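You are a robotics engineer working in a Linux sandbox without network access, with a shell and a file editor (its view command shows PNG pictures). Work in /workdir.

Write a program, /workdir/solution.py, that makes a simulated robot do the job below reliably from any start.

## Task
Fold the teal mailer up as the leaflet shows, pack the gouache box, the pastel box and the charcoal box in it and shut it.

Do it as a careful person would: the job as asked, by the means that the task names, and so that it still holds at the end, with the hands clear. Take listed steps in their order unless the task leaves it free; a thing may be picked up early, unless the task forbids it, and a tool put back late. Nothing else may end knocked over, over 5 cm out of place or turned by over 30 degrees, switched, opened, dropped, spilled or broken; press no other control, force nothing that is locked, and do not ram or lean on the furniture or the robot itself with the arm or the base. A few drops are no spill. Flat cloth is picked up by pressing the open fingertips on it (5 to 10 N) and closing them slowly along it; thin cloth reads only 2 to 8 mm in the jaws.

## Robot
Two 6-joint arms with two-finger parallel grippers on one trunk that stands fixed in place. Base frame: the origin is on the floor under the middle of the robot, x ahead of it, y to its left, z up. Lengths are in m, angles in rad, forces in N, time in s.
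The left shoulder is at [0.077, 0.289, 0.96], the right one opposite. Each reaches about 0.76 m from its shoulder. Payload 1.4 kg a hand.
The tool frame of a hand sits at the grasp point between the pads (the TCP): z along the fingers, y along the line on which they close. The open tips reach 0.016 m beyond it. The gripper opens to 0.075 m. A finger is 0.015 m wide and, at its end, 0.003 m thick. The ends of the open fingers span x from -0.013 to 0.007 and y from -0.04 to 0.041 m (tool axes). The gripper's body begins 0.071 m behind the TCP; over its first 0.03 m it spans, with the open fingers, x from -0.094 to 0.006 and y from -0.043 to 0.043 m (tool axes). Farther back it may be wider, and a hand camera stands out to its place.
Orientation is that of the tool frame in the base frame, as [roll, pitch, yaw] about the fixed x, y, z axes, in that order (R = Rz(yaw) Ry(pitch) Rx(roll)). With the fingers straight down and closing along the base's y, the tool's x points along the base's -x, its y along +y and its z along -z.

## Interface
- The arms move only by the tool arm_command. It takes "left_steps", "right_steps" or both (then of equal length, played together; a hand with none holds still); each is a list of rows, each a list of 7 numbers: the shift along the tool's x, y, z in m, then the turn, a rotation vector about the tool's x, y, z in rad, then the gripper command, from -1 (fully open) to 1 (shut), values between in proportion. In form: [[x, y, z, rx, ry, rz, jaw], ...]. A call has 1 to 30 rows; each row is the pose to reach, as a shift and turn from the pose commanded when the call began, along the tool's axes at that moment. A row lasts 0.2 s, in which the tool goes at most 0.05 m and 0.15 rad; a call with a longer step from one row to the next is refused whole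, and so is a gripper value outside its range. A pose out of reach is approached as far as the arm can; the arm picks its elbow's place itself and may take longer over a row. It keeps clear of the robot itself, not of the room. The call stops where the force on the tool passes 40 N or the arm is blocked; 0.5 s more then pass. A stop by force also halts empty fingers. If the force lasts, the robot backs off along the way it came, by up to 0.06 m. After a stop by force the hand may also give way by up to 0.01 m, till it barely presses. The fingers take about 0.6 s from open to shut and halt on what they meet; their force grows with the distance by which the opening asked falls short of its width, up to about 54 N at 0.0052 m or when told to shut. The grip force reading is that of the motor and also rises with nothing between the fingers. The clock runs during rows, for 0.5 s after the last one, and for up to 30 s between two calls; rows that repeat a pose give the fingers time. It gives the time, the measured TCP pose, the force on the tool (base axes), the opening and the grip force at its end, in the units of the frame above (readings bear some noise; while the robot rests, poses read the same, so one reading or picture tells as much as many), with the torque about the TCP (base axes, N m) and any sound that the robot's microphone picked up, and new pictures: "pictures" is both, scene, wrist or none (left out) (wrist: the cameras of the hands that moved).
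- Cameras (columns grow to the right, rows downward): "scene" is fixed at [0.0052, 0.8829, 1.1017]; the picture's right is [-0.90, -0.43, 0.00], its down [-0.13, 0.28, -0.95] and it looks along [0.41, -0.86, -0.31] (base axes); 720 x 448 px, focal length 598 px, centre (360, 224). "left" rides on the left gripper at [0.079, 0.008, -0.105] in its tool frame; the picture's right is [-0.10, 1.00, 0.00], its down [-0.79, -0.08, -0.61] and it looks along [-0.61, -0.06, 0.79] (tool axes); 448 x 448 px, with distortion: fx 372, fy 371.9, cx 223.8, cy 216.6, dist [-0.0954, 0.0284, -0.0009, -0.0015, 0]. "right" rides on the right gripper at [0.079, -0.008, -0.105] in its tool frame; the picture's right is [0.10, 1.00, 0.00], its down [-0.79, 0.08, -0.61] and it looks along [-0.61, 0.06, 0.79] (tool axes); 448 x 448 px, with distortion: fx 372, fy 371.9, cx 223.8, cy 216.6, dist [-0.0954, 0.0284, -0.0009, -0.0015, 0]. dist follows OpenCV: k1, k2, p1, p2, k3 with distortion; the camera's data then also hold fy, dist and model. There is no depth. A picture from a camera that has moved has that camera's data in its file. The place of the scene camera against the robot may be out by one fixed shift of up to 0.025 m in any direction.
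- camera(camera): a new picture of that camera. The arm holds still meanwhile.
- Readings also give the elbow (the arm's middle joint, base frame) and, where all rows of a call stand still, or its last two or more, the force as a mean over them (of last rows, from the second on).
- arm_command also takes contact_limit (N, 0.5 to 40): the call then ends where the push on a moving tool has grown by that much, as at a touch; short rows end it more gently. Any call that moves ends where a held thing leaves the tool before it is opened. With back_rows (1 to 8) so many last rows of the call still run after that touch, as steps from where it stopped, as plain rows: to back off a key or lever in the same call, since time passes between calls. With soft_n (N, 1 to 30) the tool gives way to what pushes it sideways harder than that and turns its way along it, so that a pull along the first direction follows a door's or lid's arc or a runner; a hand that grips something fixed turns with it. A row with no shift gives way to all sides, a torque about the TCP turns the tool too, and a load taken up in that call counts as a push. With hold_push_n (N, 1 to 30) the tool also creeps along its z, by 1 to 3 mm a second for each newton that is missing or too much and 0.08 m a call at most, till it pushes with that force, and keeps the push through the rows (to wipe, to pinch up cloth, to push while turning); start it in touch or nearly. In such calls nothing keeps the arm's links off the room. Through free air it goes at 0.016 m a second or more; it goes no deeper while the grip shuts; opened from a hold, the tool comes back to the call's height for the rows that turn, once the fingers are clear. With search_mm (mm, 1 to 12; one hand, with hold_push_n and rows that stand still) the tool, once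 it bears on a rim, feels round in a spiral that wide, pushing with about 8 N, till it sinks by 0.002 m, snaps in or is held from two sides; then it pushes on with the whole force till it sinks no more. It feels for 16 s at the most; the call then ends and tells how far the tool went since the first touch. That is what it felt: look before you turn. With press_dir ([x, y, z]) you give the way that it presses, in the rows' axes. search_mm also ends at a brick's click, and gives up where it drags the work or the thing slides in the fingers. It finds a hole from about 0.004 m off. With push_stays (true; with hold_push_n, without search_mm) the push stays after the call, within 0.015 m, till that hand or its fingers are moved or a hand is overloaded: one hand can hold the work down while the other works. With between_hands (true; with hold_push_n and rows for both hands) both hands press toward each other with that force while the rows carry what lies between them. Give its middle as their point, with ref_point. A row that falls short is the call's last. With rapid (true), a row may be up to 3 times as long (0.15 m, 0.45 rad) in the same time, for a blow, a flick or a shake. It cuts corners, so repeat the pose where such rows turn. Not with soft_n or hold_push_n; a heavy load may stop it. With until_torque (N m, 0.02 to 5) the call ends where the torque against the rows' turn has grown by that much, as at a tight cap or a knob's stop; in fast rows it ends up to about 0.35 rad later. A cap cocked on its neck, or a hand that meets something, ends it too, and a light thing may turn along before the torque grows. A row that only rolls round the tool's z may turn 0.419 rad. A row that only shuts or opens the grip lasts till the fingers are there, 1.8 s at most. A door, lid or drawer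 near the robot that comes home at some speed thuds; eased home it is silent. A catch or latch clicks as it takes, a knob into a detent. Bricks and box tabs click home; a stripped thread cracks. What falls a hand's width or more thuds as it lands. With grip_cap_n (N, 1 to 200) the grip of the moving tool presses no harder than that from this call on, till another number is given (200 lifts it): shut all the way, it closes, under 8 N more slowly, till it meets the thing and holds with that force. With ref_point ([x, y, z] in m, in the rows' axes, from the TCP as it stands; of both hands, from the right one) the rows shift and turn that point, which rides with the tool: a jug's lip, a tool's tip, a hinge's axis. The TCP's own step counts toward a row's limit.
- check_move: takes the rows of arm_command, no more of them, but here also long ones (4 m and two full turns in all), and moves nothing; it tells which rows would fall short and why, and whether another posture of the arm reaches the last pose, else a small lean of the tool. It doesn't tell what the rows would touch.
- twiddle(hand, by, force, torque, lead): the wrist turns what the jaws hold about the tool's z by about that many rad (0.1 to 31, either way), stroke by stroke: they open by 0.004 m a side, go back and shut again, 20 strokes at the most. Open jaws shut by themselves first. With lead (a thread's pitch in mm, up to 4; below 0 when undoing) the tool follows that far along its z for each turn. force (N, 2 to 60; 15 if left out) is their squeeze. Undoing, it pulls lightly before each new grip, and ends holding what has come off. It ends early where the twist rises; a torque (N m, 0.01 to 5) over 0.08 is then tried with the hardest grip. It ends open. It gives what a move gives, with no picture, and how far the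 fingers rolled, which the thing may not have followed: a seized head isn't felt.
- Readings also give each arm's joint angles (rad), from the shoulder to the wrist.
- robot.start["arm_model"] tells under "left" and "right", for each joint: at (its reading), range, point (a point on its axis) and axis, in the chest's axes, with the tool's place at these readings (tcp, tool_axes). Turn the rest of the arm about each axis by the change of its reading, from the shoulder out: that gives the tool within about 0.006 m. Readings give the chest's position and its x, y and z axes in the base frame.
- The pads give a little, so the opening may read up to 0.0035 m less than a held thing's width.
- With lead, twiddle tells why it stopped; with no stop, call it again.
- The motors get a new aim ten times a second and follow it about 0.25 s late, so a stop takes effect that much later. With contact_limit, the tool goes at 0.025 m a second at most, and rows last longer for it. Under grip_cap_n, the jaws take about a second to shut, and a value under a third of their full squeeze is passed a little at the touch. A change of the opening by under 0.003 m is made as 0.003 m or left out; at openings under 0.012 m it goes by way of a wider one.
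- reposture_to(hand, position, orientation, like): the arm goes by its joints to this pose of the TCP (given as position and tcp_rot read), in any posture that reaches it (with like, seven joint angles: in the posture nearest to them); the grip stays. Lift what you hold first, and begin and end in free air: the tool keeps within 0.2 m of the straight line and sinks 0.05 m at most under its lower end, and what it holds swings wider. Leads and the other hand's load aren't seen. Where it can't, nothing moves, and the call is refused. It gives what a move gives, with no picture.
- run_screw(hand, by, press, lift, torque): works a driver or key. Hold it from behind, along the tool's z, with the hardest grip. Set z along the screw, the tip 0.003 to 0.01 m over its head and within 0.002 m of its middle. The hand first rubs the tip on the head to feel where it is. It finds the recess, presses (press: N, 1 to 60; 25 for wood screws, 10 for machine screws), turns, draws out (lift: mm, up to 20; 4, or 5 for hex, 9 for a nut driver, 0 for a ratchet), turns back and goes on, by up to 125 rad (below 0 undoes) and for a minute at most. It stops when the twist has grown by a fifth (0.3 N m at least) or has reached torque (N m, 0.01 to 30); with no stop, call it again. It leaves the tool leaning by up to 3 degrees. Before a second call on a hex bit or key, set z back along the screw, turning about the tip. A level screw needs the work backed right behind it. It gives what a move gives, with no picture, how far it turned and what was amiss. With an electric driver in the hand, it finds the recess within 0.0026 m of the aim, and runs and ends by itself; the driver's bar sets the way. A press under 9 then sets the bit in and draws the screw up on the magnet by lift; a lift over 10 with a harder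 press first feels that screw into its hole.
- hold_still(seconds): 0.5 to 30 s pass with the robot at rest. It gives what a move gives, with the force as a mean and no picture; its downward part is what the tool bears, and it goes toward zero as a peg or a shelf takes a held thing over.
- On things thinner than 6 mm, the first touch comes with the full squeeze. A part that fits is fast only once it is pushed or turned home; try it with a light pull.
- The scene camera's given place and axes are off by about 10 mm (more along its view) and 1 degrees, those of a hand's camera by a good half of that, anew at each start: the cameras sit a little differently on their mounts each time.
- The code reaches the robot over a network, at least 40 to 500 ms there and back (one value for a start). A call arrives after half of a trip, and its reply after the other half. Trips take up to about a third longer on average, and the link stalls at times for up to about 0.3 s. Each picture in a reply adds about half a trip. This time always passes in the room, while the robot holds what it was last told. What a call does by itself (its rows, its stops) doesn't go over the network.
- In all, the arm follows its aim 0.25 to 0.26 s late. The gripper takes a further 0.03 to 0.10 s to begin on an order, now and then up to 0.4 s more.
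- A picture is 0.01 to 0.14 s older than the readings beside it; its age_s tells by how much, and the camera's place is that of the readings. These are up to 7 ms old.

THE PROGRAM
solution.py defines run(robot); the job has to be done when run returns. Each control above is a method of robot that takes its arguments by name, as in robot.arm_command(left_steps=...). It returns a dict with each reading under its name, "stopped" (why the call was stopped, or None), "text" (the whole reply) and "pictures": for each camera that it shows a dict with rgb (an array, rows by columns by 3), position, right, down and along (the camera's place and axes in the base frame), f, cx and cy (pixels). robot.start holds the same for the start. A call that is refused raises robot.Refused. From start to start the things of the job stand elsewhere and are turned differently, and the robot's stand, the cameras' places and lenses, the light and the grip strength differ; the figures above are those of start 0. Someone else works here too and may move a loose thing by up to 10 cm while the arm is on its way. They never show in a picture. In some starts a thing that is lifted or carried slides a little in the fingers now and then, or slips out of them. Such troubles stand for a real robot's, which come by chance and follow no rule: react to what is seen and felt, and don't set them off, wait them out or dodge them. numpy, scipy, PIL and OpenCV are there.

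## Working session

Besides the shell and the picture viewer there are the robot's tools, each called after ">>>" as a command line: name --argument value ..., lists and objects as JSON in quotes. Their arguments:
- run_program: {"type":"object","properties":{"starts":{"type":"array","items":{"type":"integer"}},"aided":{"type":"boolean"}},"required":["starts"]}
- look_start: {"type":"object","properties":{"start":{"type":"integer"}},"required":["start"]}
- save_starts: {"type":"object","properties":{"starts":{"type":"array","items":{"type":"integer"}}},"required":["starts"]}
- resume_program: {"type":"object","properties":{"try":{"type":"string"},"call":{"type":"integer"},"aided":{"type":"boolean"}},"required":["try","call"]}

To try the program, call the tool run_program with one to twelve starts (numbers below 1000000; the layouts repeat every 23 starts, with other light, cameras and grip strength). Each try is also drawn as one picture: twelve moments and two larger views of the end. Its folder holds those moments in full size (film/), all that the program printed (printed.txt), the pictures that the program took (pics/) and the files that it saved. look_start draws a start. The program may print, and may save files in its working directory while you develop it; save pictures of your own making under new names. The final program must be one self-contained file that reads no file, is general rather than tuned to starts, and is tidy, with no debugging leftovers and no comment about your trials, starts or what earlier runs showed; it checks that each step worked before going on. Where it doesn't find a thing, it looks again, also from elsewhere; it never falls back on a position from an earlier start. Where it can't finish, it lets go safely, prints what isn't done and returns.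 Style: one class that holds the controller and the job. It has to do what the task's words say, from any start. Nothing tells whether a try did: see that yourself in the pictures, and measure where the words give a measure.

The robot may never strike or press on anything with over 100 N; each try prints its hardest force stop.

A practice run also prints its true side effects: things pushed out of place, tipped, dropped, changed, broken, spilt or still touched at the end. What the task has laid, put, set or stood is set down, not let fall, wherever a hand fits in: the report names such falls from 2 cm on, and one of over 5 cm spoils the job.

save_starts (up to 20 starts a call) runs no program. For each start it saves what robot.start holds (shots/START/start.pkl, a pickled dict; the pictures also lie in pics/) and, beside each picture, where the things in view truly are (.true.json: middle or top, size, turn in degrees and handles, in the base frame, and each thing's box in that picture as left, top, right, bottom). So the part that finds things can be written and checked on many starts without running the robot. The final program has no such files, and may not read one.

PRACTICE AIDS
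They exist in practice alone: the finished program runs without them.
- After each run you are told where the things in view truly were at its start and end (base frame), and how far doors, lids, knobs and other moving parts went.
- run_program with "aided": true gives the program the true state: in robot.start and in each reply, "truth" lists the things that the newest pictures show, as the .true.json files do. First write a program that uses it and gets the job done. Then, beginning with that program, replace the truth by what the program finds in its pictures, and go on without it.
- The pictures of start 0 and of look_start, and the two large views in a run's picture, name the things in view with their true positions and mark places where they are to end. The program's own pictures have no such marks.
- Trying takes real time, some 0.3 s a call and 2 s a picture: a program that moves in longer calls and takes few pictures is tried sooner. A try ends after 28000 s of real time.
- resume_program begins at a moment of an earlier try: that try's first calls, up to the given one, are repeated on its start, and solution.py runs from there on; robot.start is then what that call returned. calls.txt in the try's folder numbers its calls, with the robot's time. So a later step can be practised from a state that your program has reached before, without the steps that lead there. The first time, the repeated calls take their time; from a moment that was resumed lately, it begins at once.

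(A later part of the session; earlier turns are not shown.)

```bash
cd /workdir && cat fin/55_fit.py fin/55_search.py fin/56_survey.py fin/57_room.py fin/58_look.py fin/60_plan.py
```

```text
    def expected_edges(self, view, x, shot=0.0):
        """Where teal is to end in a picture: pixels, normals, how they move along these with the state, and panels."""
        origin, axes = self.mailer(x)
        eye, eye_axes = self.camera(view, x, shot)
        frames = {name: (axes @ R, origin + axes @ t) for name, (R, t) in panel_frames(x[ANGLES]).items()}
        points, outward, face = (np.empty_like(EDGE_POINTS) for _ in range(3))
        for name, (R, t) in frames.items():
            own = EDGE_OWNERS == name
            points[own], outward[own], face[own] = EDGE_POINTS[own] @ R.T + t, EDGE_NORMALS[own] @ R.T, R[:, 2]
        sight, along = unit(points - eye), np.cross(face, outward)
        facing, aside = (sight * face).sum(1), unit(np.cross(sight, along))
        aside *= np.sign((aside * outward).sum(1))[:, None]
        points += np.where(EDGE_CREASES[:, None], aside, -np.sign(facing)[:, None] * face) * CARD / 2
        px, seen = pixels(view, (points - eye) @ eye_axes)
        seen &= np.abs(facing) > 0.2
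        pixel = np.linalg.norm(points - eye, axis=1) / view.focal[0]
        strip = ~EDGE_CREASES & (-(sight * outward).sum(1) * CARD > 1.5 * pixel)  # the cut face shows, and is brown
        for name, (R, t) in frames.items():
            near, beyond = (panel_hit(name, (eye - t) @ R, (points + out * pixel[:, None] * aside - t) @ R) for out in (-2, 3))
            seen &= (EDGE_OWNERS == name) | ((near > 1) & (beyond > 1) & (strip | np.isinf(beyond)))
        points, aside, px, owners = points[seen], aside[seen], px[seen], EDGE_OWNERS[seen]
        slope = np.stack([pixels(view, (points + 1e-4 * e - eye) @ eye_axes)[0] - px for e in np.eye(3)], -1) / 1e-4
        normal = unit(np.einsum("nij,nj->ni", slope, along[seen])[:, ::-1] * (1, -1) + 1e-9)
        pull = np.einsum("ni,nij->nj", normal, slope)
        sign = np.sign((pull * aside).sum(1))[:, None]
        normal, pull = normal * sign, pull * sign
        H = np.zeros((len(px), N_STATE + 6))
        H[:, N_STATE:] = -np.c_[np.cross(points - eye, pull), pull]
        H[:, ARM[view.hand]] = H[:, N_STATE:] @ view.terms
        H[:, POSE] = np.c_[pull, np.cross(points - origin, pull)]
        for name in set(owners):
            own = owners == name
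            while name != "base":
                parent, at, axis, _, _ = PANELS[name]
                R, t = frames[name]
                H[own, ANGLE[name]] = np.cross(points[own] - R @ at - t, pull[own]) @ (R @ axis)
                name = parent
        return px, normal, H, owners

    def fit(self, views, start, limits=(25, 15, 9, 5, 3, 3)):
        """Fits the state to the teal edges in pictures, without keeping it."""
        prior, P = np.r_[self.x, np.zeros(6 * len(views))], block_diag(self.P, *[np.diag(SHOT_SPREAD ** 2)] * len(views))
        x, after = np.r_[start, prior[N_STATE:]], P
        for limit in limits:
            parts = []
            for n, view in enumerate(views):
                shot = slice(N_STATE + 6 * n, N_STATE + 6 * n + 6)
                px, normal, own, owners = self.expected_edges(view, x[:N_STATE], x[shot])
                H = np.zeros((len(px), len(x)))
                H[:, :N_STATE], H[:, shot] = own[:, :N_STATE], own[:, N_STATE:]
                reach = np.clip(3 * np.sqrt(((H @ P) * H).sum(1)), 3, limit)
                parts.append((H, reach, owners, *teal_edges(view, px, normal, reach)))
            H, reach, owners, free, found, offset = map(np.concatenate, zip(*parts))
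            miss, linearised, scale = offset, x, np.maximum(reach / 4, 0.8)
            for _ in range(4):
                weight = found / (1 + (miss / scale) ** 2) / (2.5 * scale) ** 2
                after = np.linalg.solve(np.eye(len(P)) + P @ (H.T * weight) @ H, P)
                x = prior + after @ (H.T @ (weight * (offset + H @ (linearised - prior))))
                miss = offset - H @ (x - linearised)
        return SimpleNamespace(x=x[:N_STATE], P=(after + after.T)[:N_STATE, :N_STATE] / 2, expected=owners[free],
                               matched=owners[found & (np.abs(miss) < 1.5)])

    def corner_slopes(self, view, states):
        """Where all panels' corners lie for a camera, as x / z and y / z, for each of many states."""
        error = states[:, ARM[view.hand]] @ view.terms.T
        eye, eye_axes = view.place + error[:, 3:], turn(error[:, :3]) @ view.axes
        origin, axes = placed(states[:, PLACE])
        local = (panel_corners(states[:, ANGLES]) @ transposed(axes) + (origin - eye)[:, None]) @ eye_axes
        return local[..., :2] / np.maximum(local[..., 2:], 0.01)

    def outline_scores(self, view, states, size=120, focal=90):
        """How much teal, less how much else, the mailer covers in a picture in each state; and all the teal there is."""
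        steps = (np.arange(size) - size // 2) / focal
        px, seen = pixels(view, np.dstack([*np.meshgrid(steps, steps), np.ones((size, size))]))
        votes = cv2.blur(np.clip((view.teal - 0.28) * 10, -1, 1) * (view.hidden < 0.01), (3, 3))
        votes = sample(votes, px) * seen
        corners = np.round((self.corner_slopes(view, states) * focal + size // 2) * 16).astype(np.int32)
        scores = np.empty(len(states))
        for n, outlines in enumerate(zip(*np.split(corners, CORNER_ENDS, 1))):
            shape = np.zeros(votes.shape, np.uint8)
            for outline in outlines:
                cv2.fillConvexPoly(shape, outline, 1, shift=4)
            scores[n] = (votes * shape).sum()
        return scores, np.maximum(votes, 0).sum()

    def search(self, views):
        """The state, among the likely ones, in which the mailer's outline best matches the teal in the pictures."""
        values, vectors = np.linalg.eigh(self.P)
        steps = (vectors * np.sqrt(np.maximum(values, 0))).T
        effects = []
        for view in views:
            px = self.corner_slopes(view, self.x + np.r_[0 * steps[:1], 0.01 * steps]) * view.focal
            weight = 100 / np.maximum(np.abs(px[0] / view.centre).max(1), 1) ** 4
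            effects.append(((px[1:] - px[0]) * weight[:, None]).reshape(len(steps), -1))
        ways, strengths, _ = np.linalg.svd(np.hstack(effects), full_matrices=False)
        steps = ways[:, :np.clip((strengths > 10).sum(), 1, 14)].T @ steps
        random, best = np.random.default_rng(1), np.zeros((1, len(steps)))
        for count, spread in ((300, 1.3), (150, 0.6), (150, 0.35), (100, 0.2), (100, 0.1), (100, 0.05)):
            moves = random.normal(size=(count, len(steps))) * (random.random((count, len(steps))) < 0.5 + spread / 2)
            trials = np.r_[best, best.mean(0)[None], best[random.integers(len(best), size=count)] + spread * moves]
            scores = sum(self.outline_scores(view, self.x + trials @ steps)[0] for view in views)
            best = trials[np.argsort(6 * (trials ** 2).sum(1) - scores)[:10]]
        return self.x + best[0] @ steps

    def survey(self, hands):
        """Pictures of the whole table from high above it."""
        views = []
        for hand in hands:
            self.park(OTHER[hand])
            for x, y, z, heading, lean in SURVEY[hand]:
                k = key((x, y, z), hand_axes(heading, lean), 75)
                if self.clearance(hand, joints_at(hand, k)[0], k.width) > 0:
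                    self.travel(hand, k)
                    views.append(self.snap(hand))
        return views

    def calibration_poses(self, hand, count):
        """Varied poses from which a hand sees the blank."""
        centre, random, keys = self.mailer()[0], np.random.default_rng(1), []
        for _ in range(20000):
            tip = centre + random.uniform((-0.16, -0.17, 0.04), (0.08, 0.17, 0.17))
            R = hand_axes(*random.uniform((-97, -23, -35), (97, 35, 35)))
            eye, sight = tip + R @ (0.073, 0, -0.12), R @ (-0.61, 0, 0.79)
            if sight[2] > -0.55 or eye[0] < 0.24 or eye[2] < 0.88 or tip[0] < 0.25:
                continue
            k = key(tip / MM, R, 75)
            q, room = joints_at(hand, k)
            aimed = np.linalg.norm(eye + sight * (centre[2] - eye[2]) / sight[2] - centre) < 0.1
            if aimed and room > 0.2 and self.clearance(hand, q, k.width) > 0.015:
                keys.append((q[5], k))
            if len(keys) == count:
                break
        return [k for _, k in sorted(keys, key=lambda pair: pair[0])]

    def learn_from(self, view):
        found = self.fit([view], self.search([view]), (60, 40, 25, 15, 9, 5, 3, 3))
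        if len(found.matched) > 25:
            self.x, self.P = found.x, found.P

    def calibrate(self, count):
        """Learns both arms' errors from close pictures of the flat blank."""
        views = []
        for hand in HANDS[::-1]:
            self.park(OTHER[hand])
            for k in self.calibration_poses(hand, count):
                self.travel(hand, k)
                views.append(self.snap(hand))
                self.learn_from(views[-1])
        return views

    def get_bearings(self):
        """Finds the blank, the room and the boxes, and learns how the hands lie off their readings."""
        for hand in HANDS:
            self.move(hand, opened(shifted(self.aim[hand], 0, 0, max(0, 990 - self.aim[hand].tip[2] / MM)), 75))
        views = self.survey(HANDS)
        place, score = self.find_blank(views)
        if score < 0.3:
            raise RuntimeError("the mailer is not to be seen")
        self.assume(PLACE, place, (0.02, 0.02, 0.08))
        for hand in HANDS:
            self.see_fingertips([view for view in views if view.hand == hand])
        for view in views:
            self.mask_arms(view)
        cover = np.array([self.outline_scores(view, self.x[None])[0][0] for view in views])
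        for n in np.argsort(-cover)[:(cover > 100).sum()]:
            self.learn_from(views[n])
        self.map_room(views, 0.015)
        close = self.calibrate(9)
        self.map_room(views + close, 0)
        self.P -= self.P[:, PLACE] @ np.linalg.solve(self.P[np.ix_(PLACE, PLACE)] + 1e-8 * np.eye(3), self.P[PLACE])
        self.note_boxes(views + close)
        self.places = {name: self.best_place(*list(STAGES)[n:n + (3 if 0 < n < 8 else 1)]) for n, name in enumerate(STAGES)}

    def find_leaflet(self, views):
        """The middle of the leaflet's foot and its turn, from its teal drawings."""
        marks, weights = leaflet_marks()
        step, slices = 0.01, {}
        for height in set(marks[:, 2]):
            found = [self.rectify(view, view.teal, table_grid(step, TABLE_Z + height)) for view in views]
            count = sum(seen for _, seen in found)
            slices[height] = sum(seen * np.clip(teal, 0, 0.3) for teal, seen in found) / (count + 0.3)
        best, grid = (-1.0, None), table_grid(step)
        for yaw in np.arange(-170, -9, 4) * DEG:
            cells = np.round(marks @ Rz(yaw).T / step).astype(int)
            score = sum(w * np.roll(slices[z], -cell[:2], (0, 1)) for w, z, cell in zip(weights, marks[:, 2], cells))
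            score = score * (grid @ Rz(yaw)[:, 1] > LEAFLET_TO_EDGE + 0.08)
            at = np.unravel_index(score.argmax(), score.shape)
            best = max(best, (score[at], (*grid[at][:2], yaw)))
        trials = np.array(best[1]) + np.random.default_rng(1).normal(size=(600, 3)) * (0.01, 0.01, 0.04)
        points = np.c_[trials[:, :2], np.full(len(trials), TABLE_Z)][:, None] + marks @ about(2, -trials[:, 2])
        found = [self.rectify(view, view.teal, points) for view in views]
        teal = sum(seen * np.clip(teal, 0, 0.3) for teal, seen in found) / (sum(seen for _, seen in found) + 0.3)
        if best[0] < 0.06:
            raise RuntimeError("the leaflet is not to be seen")
        return trials[np.argsort(teal @ weights)[-25:]].mean(0)

    def map_room(self, views, margin):
        """Finds the leaflet, the table's edges, the parapet round it and the things on its far part."""
        x, y, yaw = self.find_leaflet(views)
        foot, axes, step = np.array([x, y, TABLE_Z]), Rz(yaw), 5 * MM
        a, b = np.meshgrid(np.arange(-1.0, 0.5, step), np.arange(0.02 - LEAFLET_TO_EDGE, -0.02, step), indexing="ij")
        grid = foot + np.stack([a, b, np.full_like(a, 0.01)], -1) @ axes.T
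        found = [self.rectify(view, opponents(view.rgb)[..., 1:], grid) for view in views]
        colour = np.ma.median(np.ma.array([c for c, _ in found], mask=[np.dstack([~s, ~s]) for _, s in found]), 0)
        colour = (colour - np.ma.median(colour[np.abs(a) < 0.2], 0)).filled(0)
        warmth = np.median(colour.sum(2), 1)
        rise = np.convolve(warmth, [1] * 6 + [-1] * 6, "same")
        end = a[np.where((a[:, 0] > LEAFLET_WIDTH / 2 - 0.03) & (a[:, 0] < 0.42), rise, -9).argmax(), 0]
        origin, mailer_axes = self.mailer()
        blank = np.min([panel_gap(name, (grid - origin) @ mailer_axes) for name in PANELS], 0) < 0.025 + margin
        gaudy = (np.linalg.norm(colour, axis=2) > 0.3) & ~blank & (grid[..., 0] > PLATFORM.half[0] + 0.04)
        gaudy = cv2.erode((gaudy & (grid[..., 1] > origin[1])).astype(np.uint8), np.ones((3, 3)))
        others = a[gaudy > 0].max() + 0.012 if gaudy.any() else a.min()

        def block(low, high):
            low, high = np.array(low) - margin, np.array(high) + margin
            return Block(foot + axes @ (low + high) / 2, axes, (high - low) / 2)

        tilted, half = axes @ Rx(-LEAFLET_LEAN), np.array([LEAFLET_WIDTH, 0.1, LEAFLET_HEIGHT]) / 2
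        self.table = block((others, -LEAFLET_TO_EDGE, 0), (end, 0.22, 0))
        self.room = {"leaflet": Block(foot + tilted @ (half * (0, 1, 1)), tilted, half + margin + 0.005),
                     "stand": block((-half[0], 0.1, -0.1), (half[0], 0.3, 0.14)),
                     "back parapet": block((-2, 0.2, -1), (1, 1, PARAPET_TOP - TABLE_Z)),
                     "end parapet": block((end, -2, -1), (1, 1, PARAPET_TOP - TABLE_Z)),
                     "lip": block((end - PARAPET_LIP, -2, PARAPET_TOP - TABLE_Z - 0.04), (1, 1, PARAPET_TOP - TABLE_Z)),
                     "other things": block((-2, -LEAFLET_TO_EDGE, -0.1), (others, 0.03, 0.028))}

    def match_box(self, view, name, around, reach, yaws, step, height, detail=False):
        """The best likeness, and the place and turn that give it, of a box within reach of a point."""
        distance = np.linalg.norm(view.place - (*around, TABLE_Z))
        image = opponents(cv2.GaussianBlur(view.rgb, (0, 0), max(0.4 * step, 0.7 * MM) * view.focal[0] / distance))
        template, best = box_template(name, step), (0.0, (*around, 0.0))
        counts = np.array(template.shape[:2]) + 2 * int(reach / step)
        flat = np.stack(np.meshgrid(*[(np.arange(n) - (n - 1) / 2) * step for n in counts], [0.0], indexing="ij"), -1)
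        for yaw in yaws:
            grid = (*around, TABLE_Z + height) + flat[:, :, 0] @ Rz(yaw).T
            found, seen = self.rectify(view, image, grid)
            score = likeness(sharpened(found), seen, sharpened(template)) if detail else likeness(found, seen, template)
            at = np.unravel_index(score.argmax(), score.shape)
            middle = (grid[at] + grid[at[0] + template.shape[0] - 1, at[1] + template.shape[1] - 1]) / 2
            best = max(best, (score[at], (*middle[:2], yaw)))
        return best

    def see_box(self, view, name, around, reach, level=0.0):
        """Searches a picture for a box, coarsely and then finely."""
        height = level + BOXES[name][0][2] * MM
        score, place = self.match_box(view, name, around, reach, np.arange(0, 360, 8) * DEG, 3 * MM, height)
        if score > 0.4:
            yaws = place[2] + np.arange(-6, 6.1, 1.5) * DEG
            score, place = self.match_box(view, name, place[:2], 9 * MM, yaws, 1 * MM, height)
            score = (score + self.match_box(view, name, place[:2], 1 * MM, place[2:], 1 * MM, height, True)[0]) / 2
        return score, np.array(place)

    def find_boxes(self, views, names):
        """Looks for boxes all over the part of the table that each picture shows."""
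        grid, sightings = table_grid(0.02), {name: [] for name in names}
        for view in views:
            seen = self.rectify(view, view.light, grid)[1] & (block_gap(self.table, grid) < 0.02)
            seen &= np.linalg.norm(grid - view.place, axis=-1) < 0.62
            if seen.sum() > 20:
                centre, reach = cv2.minEnclosingCircle(grid[seen][:, :2].astype(np.float32))
                for name in names:
                    score, place = self.see_box(view, name, centre, reach)
                    if block_gap(self.table, box_block(name, place).centre) < 0.03:
                        sightings[name].append((score, place))
        return sightings

    def viewpoints(self, hand, target, count, distances=(0.24, 0.42)):
        """Keys, with the fingers open, from which a hand's camera has a point well in its picture."""
        R = hand_axes(*self.random.uniform((-180, -25, -55), (180, 55, 55), (8000, 3)).T)
        sight = R @ SIGHT
        eye = target - sight * self.random.uniform(*distances, (len(R), 1))
        keys = key((eye + R @ (TIP - EYE)) / MM, R, 75)
        q, room = joints_at(hand, keys)
        fit = np.flatnonzero((room > 0.2) & (sight[:, 2] < -0.3) & (eye[:, 0] > 0.2))[:6 * count]
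        fit = fit[self.clearance(hand, q[fit], OPENING) > 0.03][:count]
        return [keys._replace(tip=keys.tip[n], R=R[n]) for n in fit]

    def doubt_after(self, view, known):
        """How uncertain the mailer's edges would still be after a picture."""
        px, _, H, _ = self.expected_edges(view, known.x)
        H = H[~self.behind_arms(view, px)] if len(H) else H
        P = block_diag(known.P, np.diag(SHOT_SPREAD ** 2))
        after = np.linalg.solve(np.eye(len(P)) + P @ H.T @ H / 8 ** 2, P)
        return after.diagonal()[POSE.start:N_STATE] @ LEVERS ** 2

    def go_to_see(self, hand, known):
        """Takes a hand to where its camera tells most about what is not known of the mailer."""
        origin, axes = self.mailer(known.x)
        corners, options = panel_corners(known.x[ANGLES]), []
        camera = SimpleNamespace(**{**vars(self.last_view[hand]), "opening": OPENING, "other_arm": self.arm_balls(OTHER[hand])})
        for target in (corners.mean(0), *(0.6 * corners[self.random.integers(len(corners), size=5)])):
            for k in self.viewpoints(hand, origin + axes @ target, 8):
                way = np.abs(joints_at(hand, k)[0] - joints_at(hand, self.aim[hand])[0]).max()
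                options.append((self.doubt_after(view_from(camera, *self.order(hand, k)[:2]), known) * (1 + 0.1 * way), k))
        for _, k in sorted(options, key=lambda option: option[0])[:4]:
            try:
                return self.travel(hand, k)
            except NoWay:
                continue

    def look(self, hand, least=2):
        """Finds the mailer's place and creases anew with a free hand."""
        views, known = [], self
        while len(views) < least:
            self.go_to_see(hand, known)
            views.append(self.snap(hand))
            known = self.fit(views, self.search(views))
        self.x, self.P = known.x, known.P

    # ------------------------------------------------------------ finding room

    def room_for(self, points, radii=0.0):
        """The least gap between balls and the things that are to stay where they are."""
        return np.min([(block_gap(block, points) - radii).min(-1) for block in (*self.room.values(), *self.parked)], 0)

    def on_table(self, points):
        """How far points are within the table's edges."""
        return (self.table.half - np.abs((points - self.table.centre) @ self.table.axes))[..., :2].min(-1)

    def room_for_mailer(self, shape, places):
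        origin, axes = placed(places)
        points = origin[:, None] + rim(shape) @ transposed(axes)
        gap = np.minimum(self.room_for(points), block_gap(PLATFORM, points).min(-1))
        return np.minimum(gap, self.on_table(points[:, :4]).min(-1) + 0.01)

    def room_for_arm(self, hand, k):
        """An arm's balls at keys, and its least room: to the things round it, and in its joints at 0.1 m a radian."""
        balls = body_balls(hand, joints_at(hand, k)[0], k.width)
        gap = np.minimum(self.room_for(balls[..., OUTER_BALLS, :], BODY_RADII[OUTER_BALLS]),
                         (block_gap(PLATFORM, balls[..., 60:-3, :]) - BODY_RADII[60:-3]).min(-1) - 0.012)
        return balls, np.minimum(gap, 0.1 * self.order(hand, k)[2])

    def room_for_stage(self, stage, places):
        """The least room that the mailer and the arms have in a stage, with the mailer at each of many places."""
        room = self.room_for_mailer(stage.shape, places)
        for move in stage.moves:
            arms = {hand: [] for hand in HANDS}
            for hand, keys in move.items():
                for k in keys:
                    balls, gap = self.room_for_arm(hand, moved(k, *placed(places)))
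                    for other in arms[OTHER[hand]]:
                        for a, b in ((balls, other), (other, balls)):
                            apart = least_gaps(a[:, -10:], BODY_RADII[-10:], b[:, 70:], BODY_RADII[70:])
                            gap = np.minimum(gap, apart.min(-1) - 0.022)
                    arms[hand].append(balls)
                    room = np.minimum(room, gap)
        return room

    def best_place(self, *names):
        """The place for the mailer with most room for a stage and, where that costs little, for the next ones."""
        random, best = np.random.default_rng(1), np.array([STAGES[names[0]].place])
        for count, spread in ((250, 1.0), (100, 0.4), (80, 0.15)):
            moves = random.normal(size=(count, 3)) * (0.035, 0.07, 14 * DEG) * spread
            places = np.r_[best, best[random.integers(len(best), size=count)] + moves]
            rooms = np.minimum([self.room_for_stage(STAGES[name], places) for name in names], AMPLE)
            score = rooms[0] + 0.3 * rooms[1:].sum(0) - 0.01 * place_distance(places, STAGES[names[0]].place)
            best = places[np.argsort(-score)[:6]]
        return best[0]
```

```bash
cd /workdir && cat fin/62_shift.py fin/64_boxes.py
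```

```text
    # ------------------------------------------------------------ moving the mailer

    def plan_pushes(self, goal):
        """Pushes that take the flat blank toward a place: for each the hand, its twist, its way and the blank's way."""
        grid, pushers = table_grid(0.015), [(hand, twist) for twist in (0, -70, 70) for hand in HANDS]
        reach = [np.minimum(self.room_for_arm(hand, pusher(hand, twist, grid))[1], self.on_table(grid)).astype(np.float32)
                 for hand, twist in pushers]
        least = min(self.room_for_mailer({}, self.x[None, PLACE])[0] - 0.006, 0.002)
        beam, best = [(0.0, self.x[PLACE], [])], (3 * place_distance(self.x[PLACE], goal), [])
        for _ in range(7):
            options = []
            for cost, place, plan in beam:
                places, tips = pushed(place)
                cells, rooms = (tips - grid[0, 0])[..., 1::-1] / 0.015, []
                for (hand, twist), room in zip(pushers, reach):
                    distance = from_base(hand, tips)[0]
                    digs_in = (distance > 0.47) & (distance[:, 1:2] - distance[:, :1] > 0.01)
                    rooms.append(np.where(digs_in, -1, np.minimum(sample(room, cells), AMPLE - 0.005 * bool(twist))))
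                rooms = np.minimum.accumulate(rooms, 2)
                usable, room = rooms.max(0) > 0.008, np.full(tips.shape[:2], -1.0)
                room[usable] = self.room_for_mailer({}, places[usable])
                for n, m in np.argwhere(np.minimum.accumulate(room, 1)[:, 1:] > least) + (0, 1):
                    tight = max(0.015 - room[n, m], 0) + max(0.02 - rooms[:, n, m].max(), 0)
                    step = (*pushers[rooms[:, n, m].argmax()], tips[n, :m + 1], places[n, :m + 1])
                    options.append((cost + 0.035 + 0.3 * PUSH_STEPS[m] + 1.5 * tight, places[n, m], plan + [step]))
            beam = []
            for option in sorted(options, key=lambda option: option[0] + 1.5 * place_distance(option[1], goal))[:600]:
                if len(beam) < 14 and all(place_distance(option[1], other[1]) > 0.025 for other in beam):
                    beam.append(option)
                    best = min(best, (option[0] + 3 * place_distance(option[1], goal), option[2]), key=lambda pair: pair[0])
            beam = [option for option in beam if option[0] + 0.04 < best[0]]
        return best[1]

    def push(self, hand, twist, tips, places):
        """Pushes the flat blank by its rim, and looks where it got to."""
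        self.park(OTHER[hand])
        start = pusher(hand, twist, tips[0])
        self.travel(hand, shifted(start, 0, 0, 40))
        self.move(hand, shifted(start, 0, 0, 8))
        self.move(hand, pressing(start, 3), speed=0.03)
        self.move(hand, *(pusher(hand, twist, tip, 3) for tip in tips[1:]), speed=0.08)
        self.move(hand, shifted(self.where(hand), 0, 0, 50))
        way = np.linalg.norm(tips[-1] - tips[0])
        self.x[PLACE] = places[-1]
        self.doubt(0.005 + 0.12 * way, 2 + 45 * way)
        self.look(hand, 1)

    def plan_carry(self, hand, held, shape, start, goal):
        """Places that the mailer passes on the roomiest way to a goal, held at a key."""
        middles = (start + goal) / 2 + np.r_[np.zeros((1, 3)), self.random.normal(size=(120, 3)) * (0.04, 0.08, 0.25)]
        t = np.linspace(0, 1, 3 + int(place_distance(start, goal) / 0.02))[:, None, None]
        ways = np.swapaxes(start + t * (goal - start) + 4 * t * (1 - t) * (middles - middles[0]), 0, 1)
        places = ways[:, 1:-1].reshape(-1, 3)
        room = np.minimum(self.room_for_mailer(shape, places), self.room_for_arm(hand, moved(held, *placed(places)))[1])
        room = np.minimum(room.reshape(len(ways), -1).min(1), AMPLE)
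        return ways[np.argmax(room - 0.05 * place_distance(middles, middles[0]))]

    def carry(self, hand, goal, lift):
        """Moves the mailer with the hand that holds it, and looks at it with the other one."""
        held = self.in_mailer(self.aim[hand])
        way = self.plan_carry(hand, held, self.x[ANGLES], self.x[PLACE], goal)
        self.park(OTHER[hand])
        self.move(hand, *(moved(shifted(held, 0, 0, lift), *placed(place)) for place in way), speed=0.07, spin=0.4)
        self.move(hand, moved(held, *placed(goal)), speed=0.03)
        self.x[PLACE] = goal
        self.doubt(0.008, 4, 2)
        self.look(OTHER[hand])

    def has_room(self, name):
        """Whether the mailer lies well enough for a stage."""
        here, there = self.room_for_stage(STAGES[name], np.array([self.x[PLACE], self.places[name]]))
        return here > min(0.012, there - 0.006)

    # ------------------------------------------------------------ handling the boxes

    @staticmethod
    def mailer_points(angles, places):
        """Points all over the mailer, at each of some places."""
        grid = np.stack(np.meshgrid(np.arange(-0.24, 0.25, 0.02), np.arange(-0.13, 0.31, 0.02), [CARD / 2]), -1).reshape(-1, 3)
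        points = [grid[panel_gap(name, grid) < 0] @ R.T + t for name, (R, t) in panel_frames(angles).items()]
        origins, axes = placed(places)
        return (origins[:, None] + np.vstack([rim(angles), *points]) @ transposed(axes)).reshape(-1, 3)

    def busy_points(self):
        """Points all over the part of the table that the mailer and the hands are going to sweep."""
        walls, pushes = self.places["walls"], self.plan_pushes(self.places["walls"])
        points = [self.mailer_points({}, np.vstack([self.x[PLACE], walls, *(push[3] for push in pushes)])),
                  self.mailer_points(WALLS_UP, self.plan_carry("left", HOLDS["front wall"][0], WALLS_UP, walls, self.places["right ears"]))]
        points += [self.mailer_points(stage.shape, self.places[name][None]) for name, stage in STAGES.items()]
        points += [push[2] + (dx, dy, 0) for push in pushes for dx in (-0.015, 0.015) for dy in (-0.015, 0.015)]
        for name, stage in STAGES.items():
            for hand, keys in (pair for move in stage.moves for pair in move.items()):
                for k in keys:
                    balls = body_balls(hand, joints_at(hand, moved(k, *placed(self.places[name])))[0], k.width)
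                    low = balls[:, 2] - BODY_RADII < TABLE_Z + 0.052
                    points += [balls[low] + BODY_RADII[low, None] * Rz(a)[:, 0] * 0.8 for a in range(6)]
        return np.vstack(points)

    def level_of(self, name):
        """How high a box lies, in mm: on another box, on the flat blank or on the table."""
        if name in self.beneath:
            return self.level_of(self.beneath[name]) + BOXES[self.beneath[name]][0][2]
        origin, axes = self.mailer()
        gap = min(panel_gap(panel, (placed(self.boxes[name])[0] - origin) @ axes) for panel in PANELS)
        return CARD / MM * (gap < 0.01 and self.angle("front") < 45)

    def block_of(self, name):
        return box_block(name, self.boxes[name], self.level_of(name))

    def room_for_grasp(self, name, k, over_others=False):
        """The least room that the right arm has at keys on a box, beside the mailer and the other boxes too."""
        balls, room = self.room_for_arm("right", k)
        room = np.minimum(room, self.room_for_arm("right", shifted(k, 0, 0, 40))[1])
        room = np.minimum(room, (balls[..., 52:, 2] - BODY_RADII[52:]).min(-1) - TABLE_Z)
        origin, axes = self.mailer()
        for panel, (R, t) in panel_frames(self.x[ANGLES]).items():
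            if self.angle("front") > 45:
                room = np.minimum(room, (panel_gap(panel, ((balls - origin) @ axes - t) @ R) - BODY_RADII).min(-1))
        for other in self.boxes:
            if other != name and not (over_others and np.linalg.norm(self.block_of(other).centre - k.tip) < 0.05):
                room = np.minimum(room, (block_gap(self.block_of(other), balls) - BODY_RADII).min(-1) + 0.004)
        return room

    def plan_grasp(self, name, upright):
        """How best to take a box, and by how much the hand is turned from it; None if it cannot be taken."""
        (length, width, _), options = BOXES[name][0], []
        for lean in (15, 5, 25) if upright else (15, 5, 25, -10, 35, 45):
            for roll, along in [(0, 0)] if upright else [(r, a * length) for r in (0, -12, 12) for a in (0, -0.25, 0.25)]:
                for grasp in (Grasp(lean, roll, along, 75), Grasp(lean, roll, along, width + 16)):
                    awkward = abs(lean - 15) / 10 + abs(roll) / 4 + abs(along) / 12 + (grasp.opening < 75) * 3
                    for flip in (0, math.pi):
                        k = box_key(self.boxes[name] + flip * UP, self.level_of(name), grasp)
                        room = self.room_for_grasp(name, k, name in self.beneath) / MM
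                        if room > 5:
                            options.append((min(room, 18) - awkward, grasp, flip))
        return max(options)[1:] if options else None

    def leeway(self, name, places, busy):
        """How far a box at each of some places is from the points that will be swept."""
        origins, axes = placed(places)
        return np.minimum(busy.query((origins[:, None] + box_outline(name) @ transposed(axes))[..., :2])[0].min(1), 0.06)

    def parking_place(self, name, grasp, busy):
        """Where a held box is best out of the way and can be taken again: the place, and the box under it or None."""
        handy, others = Grasp(20, 0, 0, BOXES[name][0][1] + 16), [other for other in self.boxes if other != name]
        grid = table_grid(0.015).reshape(-1, 3)
        distance, bearing = from_base("right", grid)
        near = (self.on_table(grid) > 0.03) & (self.room_for(grid[:, None]) > 0.03) & (distance < 0.6)
        places = np.vstack([np.c_[grid[near, :2], (bearing[near] + twist) * DEG] for twist in range(-90, 91, 30)])
        origins, axes = placed(places)
        outlines = origins[:, None] + box_outline(name) @ transposed(axes)
        room = np.minimum(self.on_table(outlines).min(1) + 0.005, self.room_for(outlines))
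        room = np.minimum(room, self.leeway(name, places, cKDTree(self.mailer_points(self.x[ANGLES], self.x[None, PLACE])[:, :2])) - 0.012)
        for other in others:
            room = np.minimum(room, block_gap(self.block_of(other), outlines + 0.008 * UP).min(1) - 0.012)
        places, room = places[room > 0.007], room[room > 0.007]
        for way in (grasp, handy):
            room = np.minimum(room, self.room_for_grasp(name, box_key(places, 0, way)))
        options = [(places, room, None)]
        for other in set(others) - set(self.beneath.values()):
            level = self.level_of(other) + BOXES[other][0][2]
            for place in (self.boxes[other], self.boxes[other] + math.pi * UP):
                room = min(self.room_for_grasp(name, box_key(place, level, way), True) for way in (grasp, handy))
                options.append((place[None], np.array([room]), other))
        best = (0.0, None, None)
        for places, room, other in options:
            leeway = self.leeway(name, places, busy)
            if other:
                leeway = np.minimum(leeway, self.leeway(other, places, busy))
                room = room * (leeway > LEEWAY)
            scores = np.minimum(leeway, LEEWAY + 0.004 if other else 0.03) + 0.2 * leeway * (not other) + np.minimum(room, 0.018)
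            scores = (scores + 0.05 - 0.005 * place_distance(places, self.boxes[name])) * (room > 0.007)
            if len(scores) and scores.max() > best[0]:
                best = (scores.max(), places[scores.argmax()], other)
        if not best[0]:
            raise RuntimeError(f"there is no place to put the {name} box aside")
        return best[1:]

    def sight_box(self, name, view, reach):
        """Looks for a box in a picture, near where it is thought to be."""
        score, place = self.see_box(view, name, self.boxes[name][:2], reach, self.level_of(name) * MM)
        if score > BOX_LIKENESS:
            self.boxes[name] = place
        return score > BOX_LIKENESS

    def locate_box(self, name):
        """Looks at a box from close by; if it is not there, round about; and then all over the table."""
        self.park("left")
        for reach, distances in ((0.04, (0.17, 0.25)), (0.12, (0.24, 0.32)), (0.15, (0.3, 0.42)), (0.15, (0.3, 0.42))):
            options = self.viewpoints("right", self.block_of(name).centre, 20, distances) if name in self.boxes else []
            if options:
                self.travel("right", min(options, key=lambda k: (k.R @ SIGHT)[2] + self.random.uniform(0, reach * 2)))
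                if self.sight_box(name, self.snap("right"), reach):
                    return
        self.boxes.pop(name, None)
        self.beneath.pop(name, None)
        self.note_boxes(self.survey(("right",)))
        if name not in self.boxes:
            raise RuntimeError(f"the {name} box is not to be seen")

    def note_boxes(self, views):
        """Finds the boxes whose places are not known."""
        sightings = self.find_boxes(views, [name for name in BOXES if name not in self.boxes and name not in self.packed])
        for score, name, place in sorted(((s, name, p) for name in sightings for s, p in sightings[name]), key=lambda s: -s[0]):
            apart = all(np.linalg.norm((place - other)[:2]) > 0.03 for other in self.boxes.values())
            if score > BOX_LIKENESS - 0.05 and name not in self.boxes and apart:
                self.boxes[name] = place

    def draw_near(self, name):
        """Draws a box that cannot be grasped toward the arm with a fingertip, by one end, so that it turns too."""
        (origin, axes), (length, width, _) = placed(self.boxes[name]), BOXES[name][0]
        radial, options = Rz(from_base("right", origin)[1] * DEG)[:, 0], []
        spots = [(a * length, s * width / 2, (0, s, 0)) for a in (-0.3, 0, 0.3) for s in (-1, 1)]
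        for along, across, normal in spots + [(s * length / 2, 0, (s, 0, 0)) for s in (-1, 1)]:
            arm, outward = axes @ (along, across, 0) * MM, axes @ normal
            tips = origin + arm + np.outer((0.022, -0.04), outward) + (self.level_of(name) + 5) * MM * UP
            aligning = np.cross(arm, -outward)[2] * np.cross(axes[:, 0], radial)[2] * (axes[:, 0] @ radial)
            for twist in (0, -70, 70):
                room = self.room_for_grasp(name, pusher("right", twist, tips)).min()
                options.append((outward @ radial + 40 * aligning + 10 * min(room, 0.02) - 9 * (room < 0.003), twist, tips))
        score, twist, tips = max(options, key=lambda option: option[0])
        if score < -5:
            raise RuntimeError(f"the {name} box is out of reach")
        start, end = (pusher("right", twist, tip) for tip in tips)
        self.travel("right", shifted(start, 0, 0, 45))
        self.move("right", start, speed=0.06, exact=True)
        self.move("right", end, speed=0.04)
        self.move("right", shifted(end, 0, 0, 45))
        self.boxes[name] = self.boxes[name] + (tips[1] - tips[0]) / 2

    def check_grip(self, name):
        if abs(self.width("right") / MM - BOXES[name][0][1]) > 5:
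            raise RuntimeError(f"the {name} box is not in the fingers")

    def move_box(self, name, grasp, flip, goal, hover):
        """Takes a box, and sets it down from above at a key."""
        before, level = self.boxes[name], self.level_of(name)
        self.travel("right", shifted(box_key(before + flip * UP, level, grasp), 0, 0, 55))
        if self.sight_box(name, self.snap("right"), 0.11) and place_distance(before, self.boxes[name]) > 0.02:
            raise RuntimeError(f"the {name} box has been moved")
        place = self.boxes[name]
        k = box_key(place + flip * UP, level, grasp)
        self.move("right", shifted(k, 0, 0, 22), exact=True)
        self.move("right", k, speed=0.06)
        self.move("right", k._replace(grip=True), hold=9, grip_cap_n=25)
        self.check_grip(name)
        self.move("right", shifted(k, 0, 0, 50)._replace(grip=True), speed=0.08)
        load = (self.block_of(name).centre + 0.8 * box_outline(name) @ Rz(place[2]).T - k.tip) @ k.R + TIP
        del self.boxes[name]
        self.beneath.pop(name, None)
        try:
            self.travel("right", shifted(goal, 0, 0, hover), np.c_[load, np.full(len(load), 0.012)])
            self.check_grip(name)
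        except RuntimeError:
            self.boxes[name] = place
            raise
        self.move("right", shifted(goal, 0, 0, 10), speed=0.08, exact=True)
        self.move("right", pressing(shifted(goal, 0, 0, -1), 3), speed=0.03, hold=1)
        wide = opened(goal, BOXES[name][0][1] + 10)
        self.move("right", wide, hold=2, grip_cap_n=200)
        self.move("right", shifted(wide, 0, 0, hover))

    def put_aside(self, name, busy):
        way = self.plan_grasp(name, False)
        if way is None:
            self.draw_near(name)
        else:
            place, other = self.parking_place(name, way[0], busy)
            level = self.level_of(other) + BOXES[other][0][2] if other else 0
            self.move_box(name, *way, box_key(place, level, way[0], True), 50)
            self.boxes[name] = place
            if other:
                self.beneath[name] = other

    def in_the_way(self, busy):
        """The boxes that lie where the work is to be done, the nearest to the right arm first."""
        names = [name for name in set(self.boxes) - set(self.beneath.values())
                 if self.leeway(name, self.boxes[name][None], busy)[0] < LEEWAY * (1 if name in self.handled else 2)]
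        return sorted(names, key=lambda name: (self.handled.count(name), from_base("right", self.boxes[name])[0]))

    def clear_box(self, name, busy):
        self.handled.append(name)
        self.locate_box(name)
        self.put_aside(name, busy)
        self.locate_box(name)

    def pack(self, name):
        """Puts a box into the mailer, or else does what has to be done before that."""
        busy = cKDTree(self.mailer_points(self.x[ANGLES], self.x[None, PLACE])[:, :2])
        while name in self.beneath.values():
            name = next(upper for upper, lower in self.beneath.items() if lower == name)
        self.locate_box(name)
        way = self.plan_grasp(name, True) if name == list(BOXES)[len(self.packed)] else None
        if way is None:
            return self.put_aside(name, busy)
        level = CARD / MM + sum(BOXES[other][0][2] for other in self.packed)
        self.move_box(name, *way, *self.at("right", in_tray(level + 5, way[0].opening, way[0].lean)), 100 - level)
        self.packed.append(name)
```

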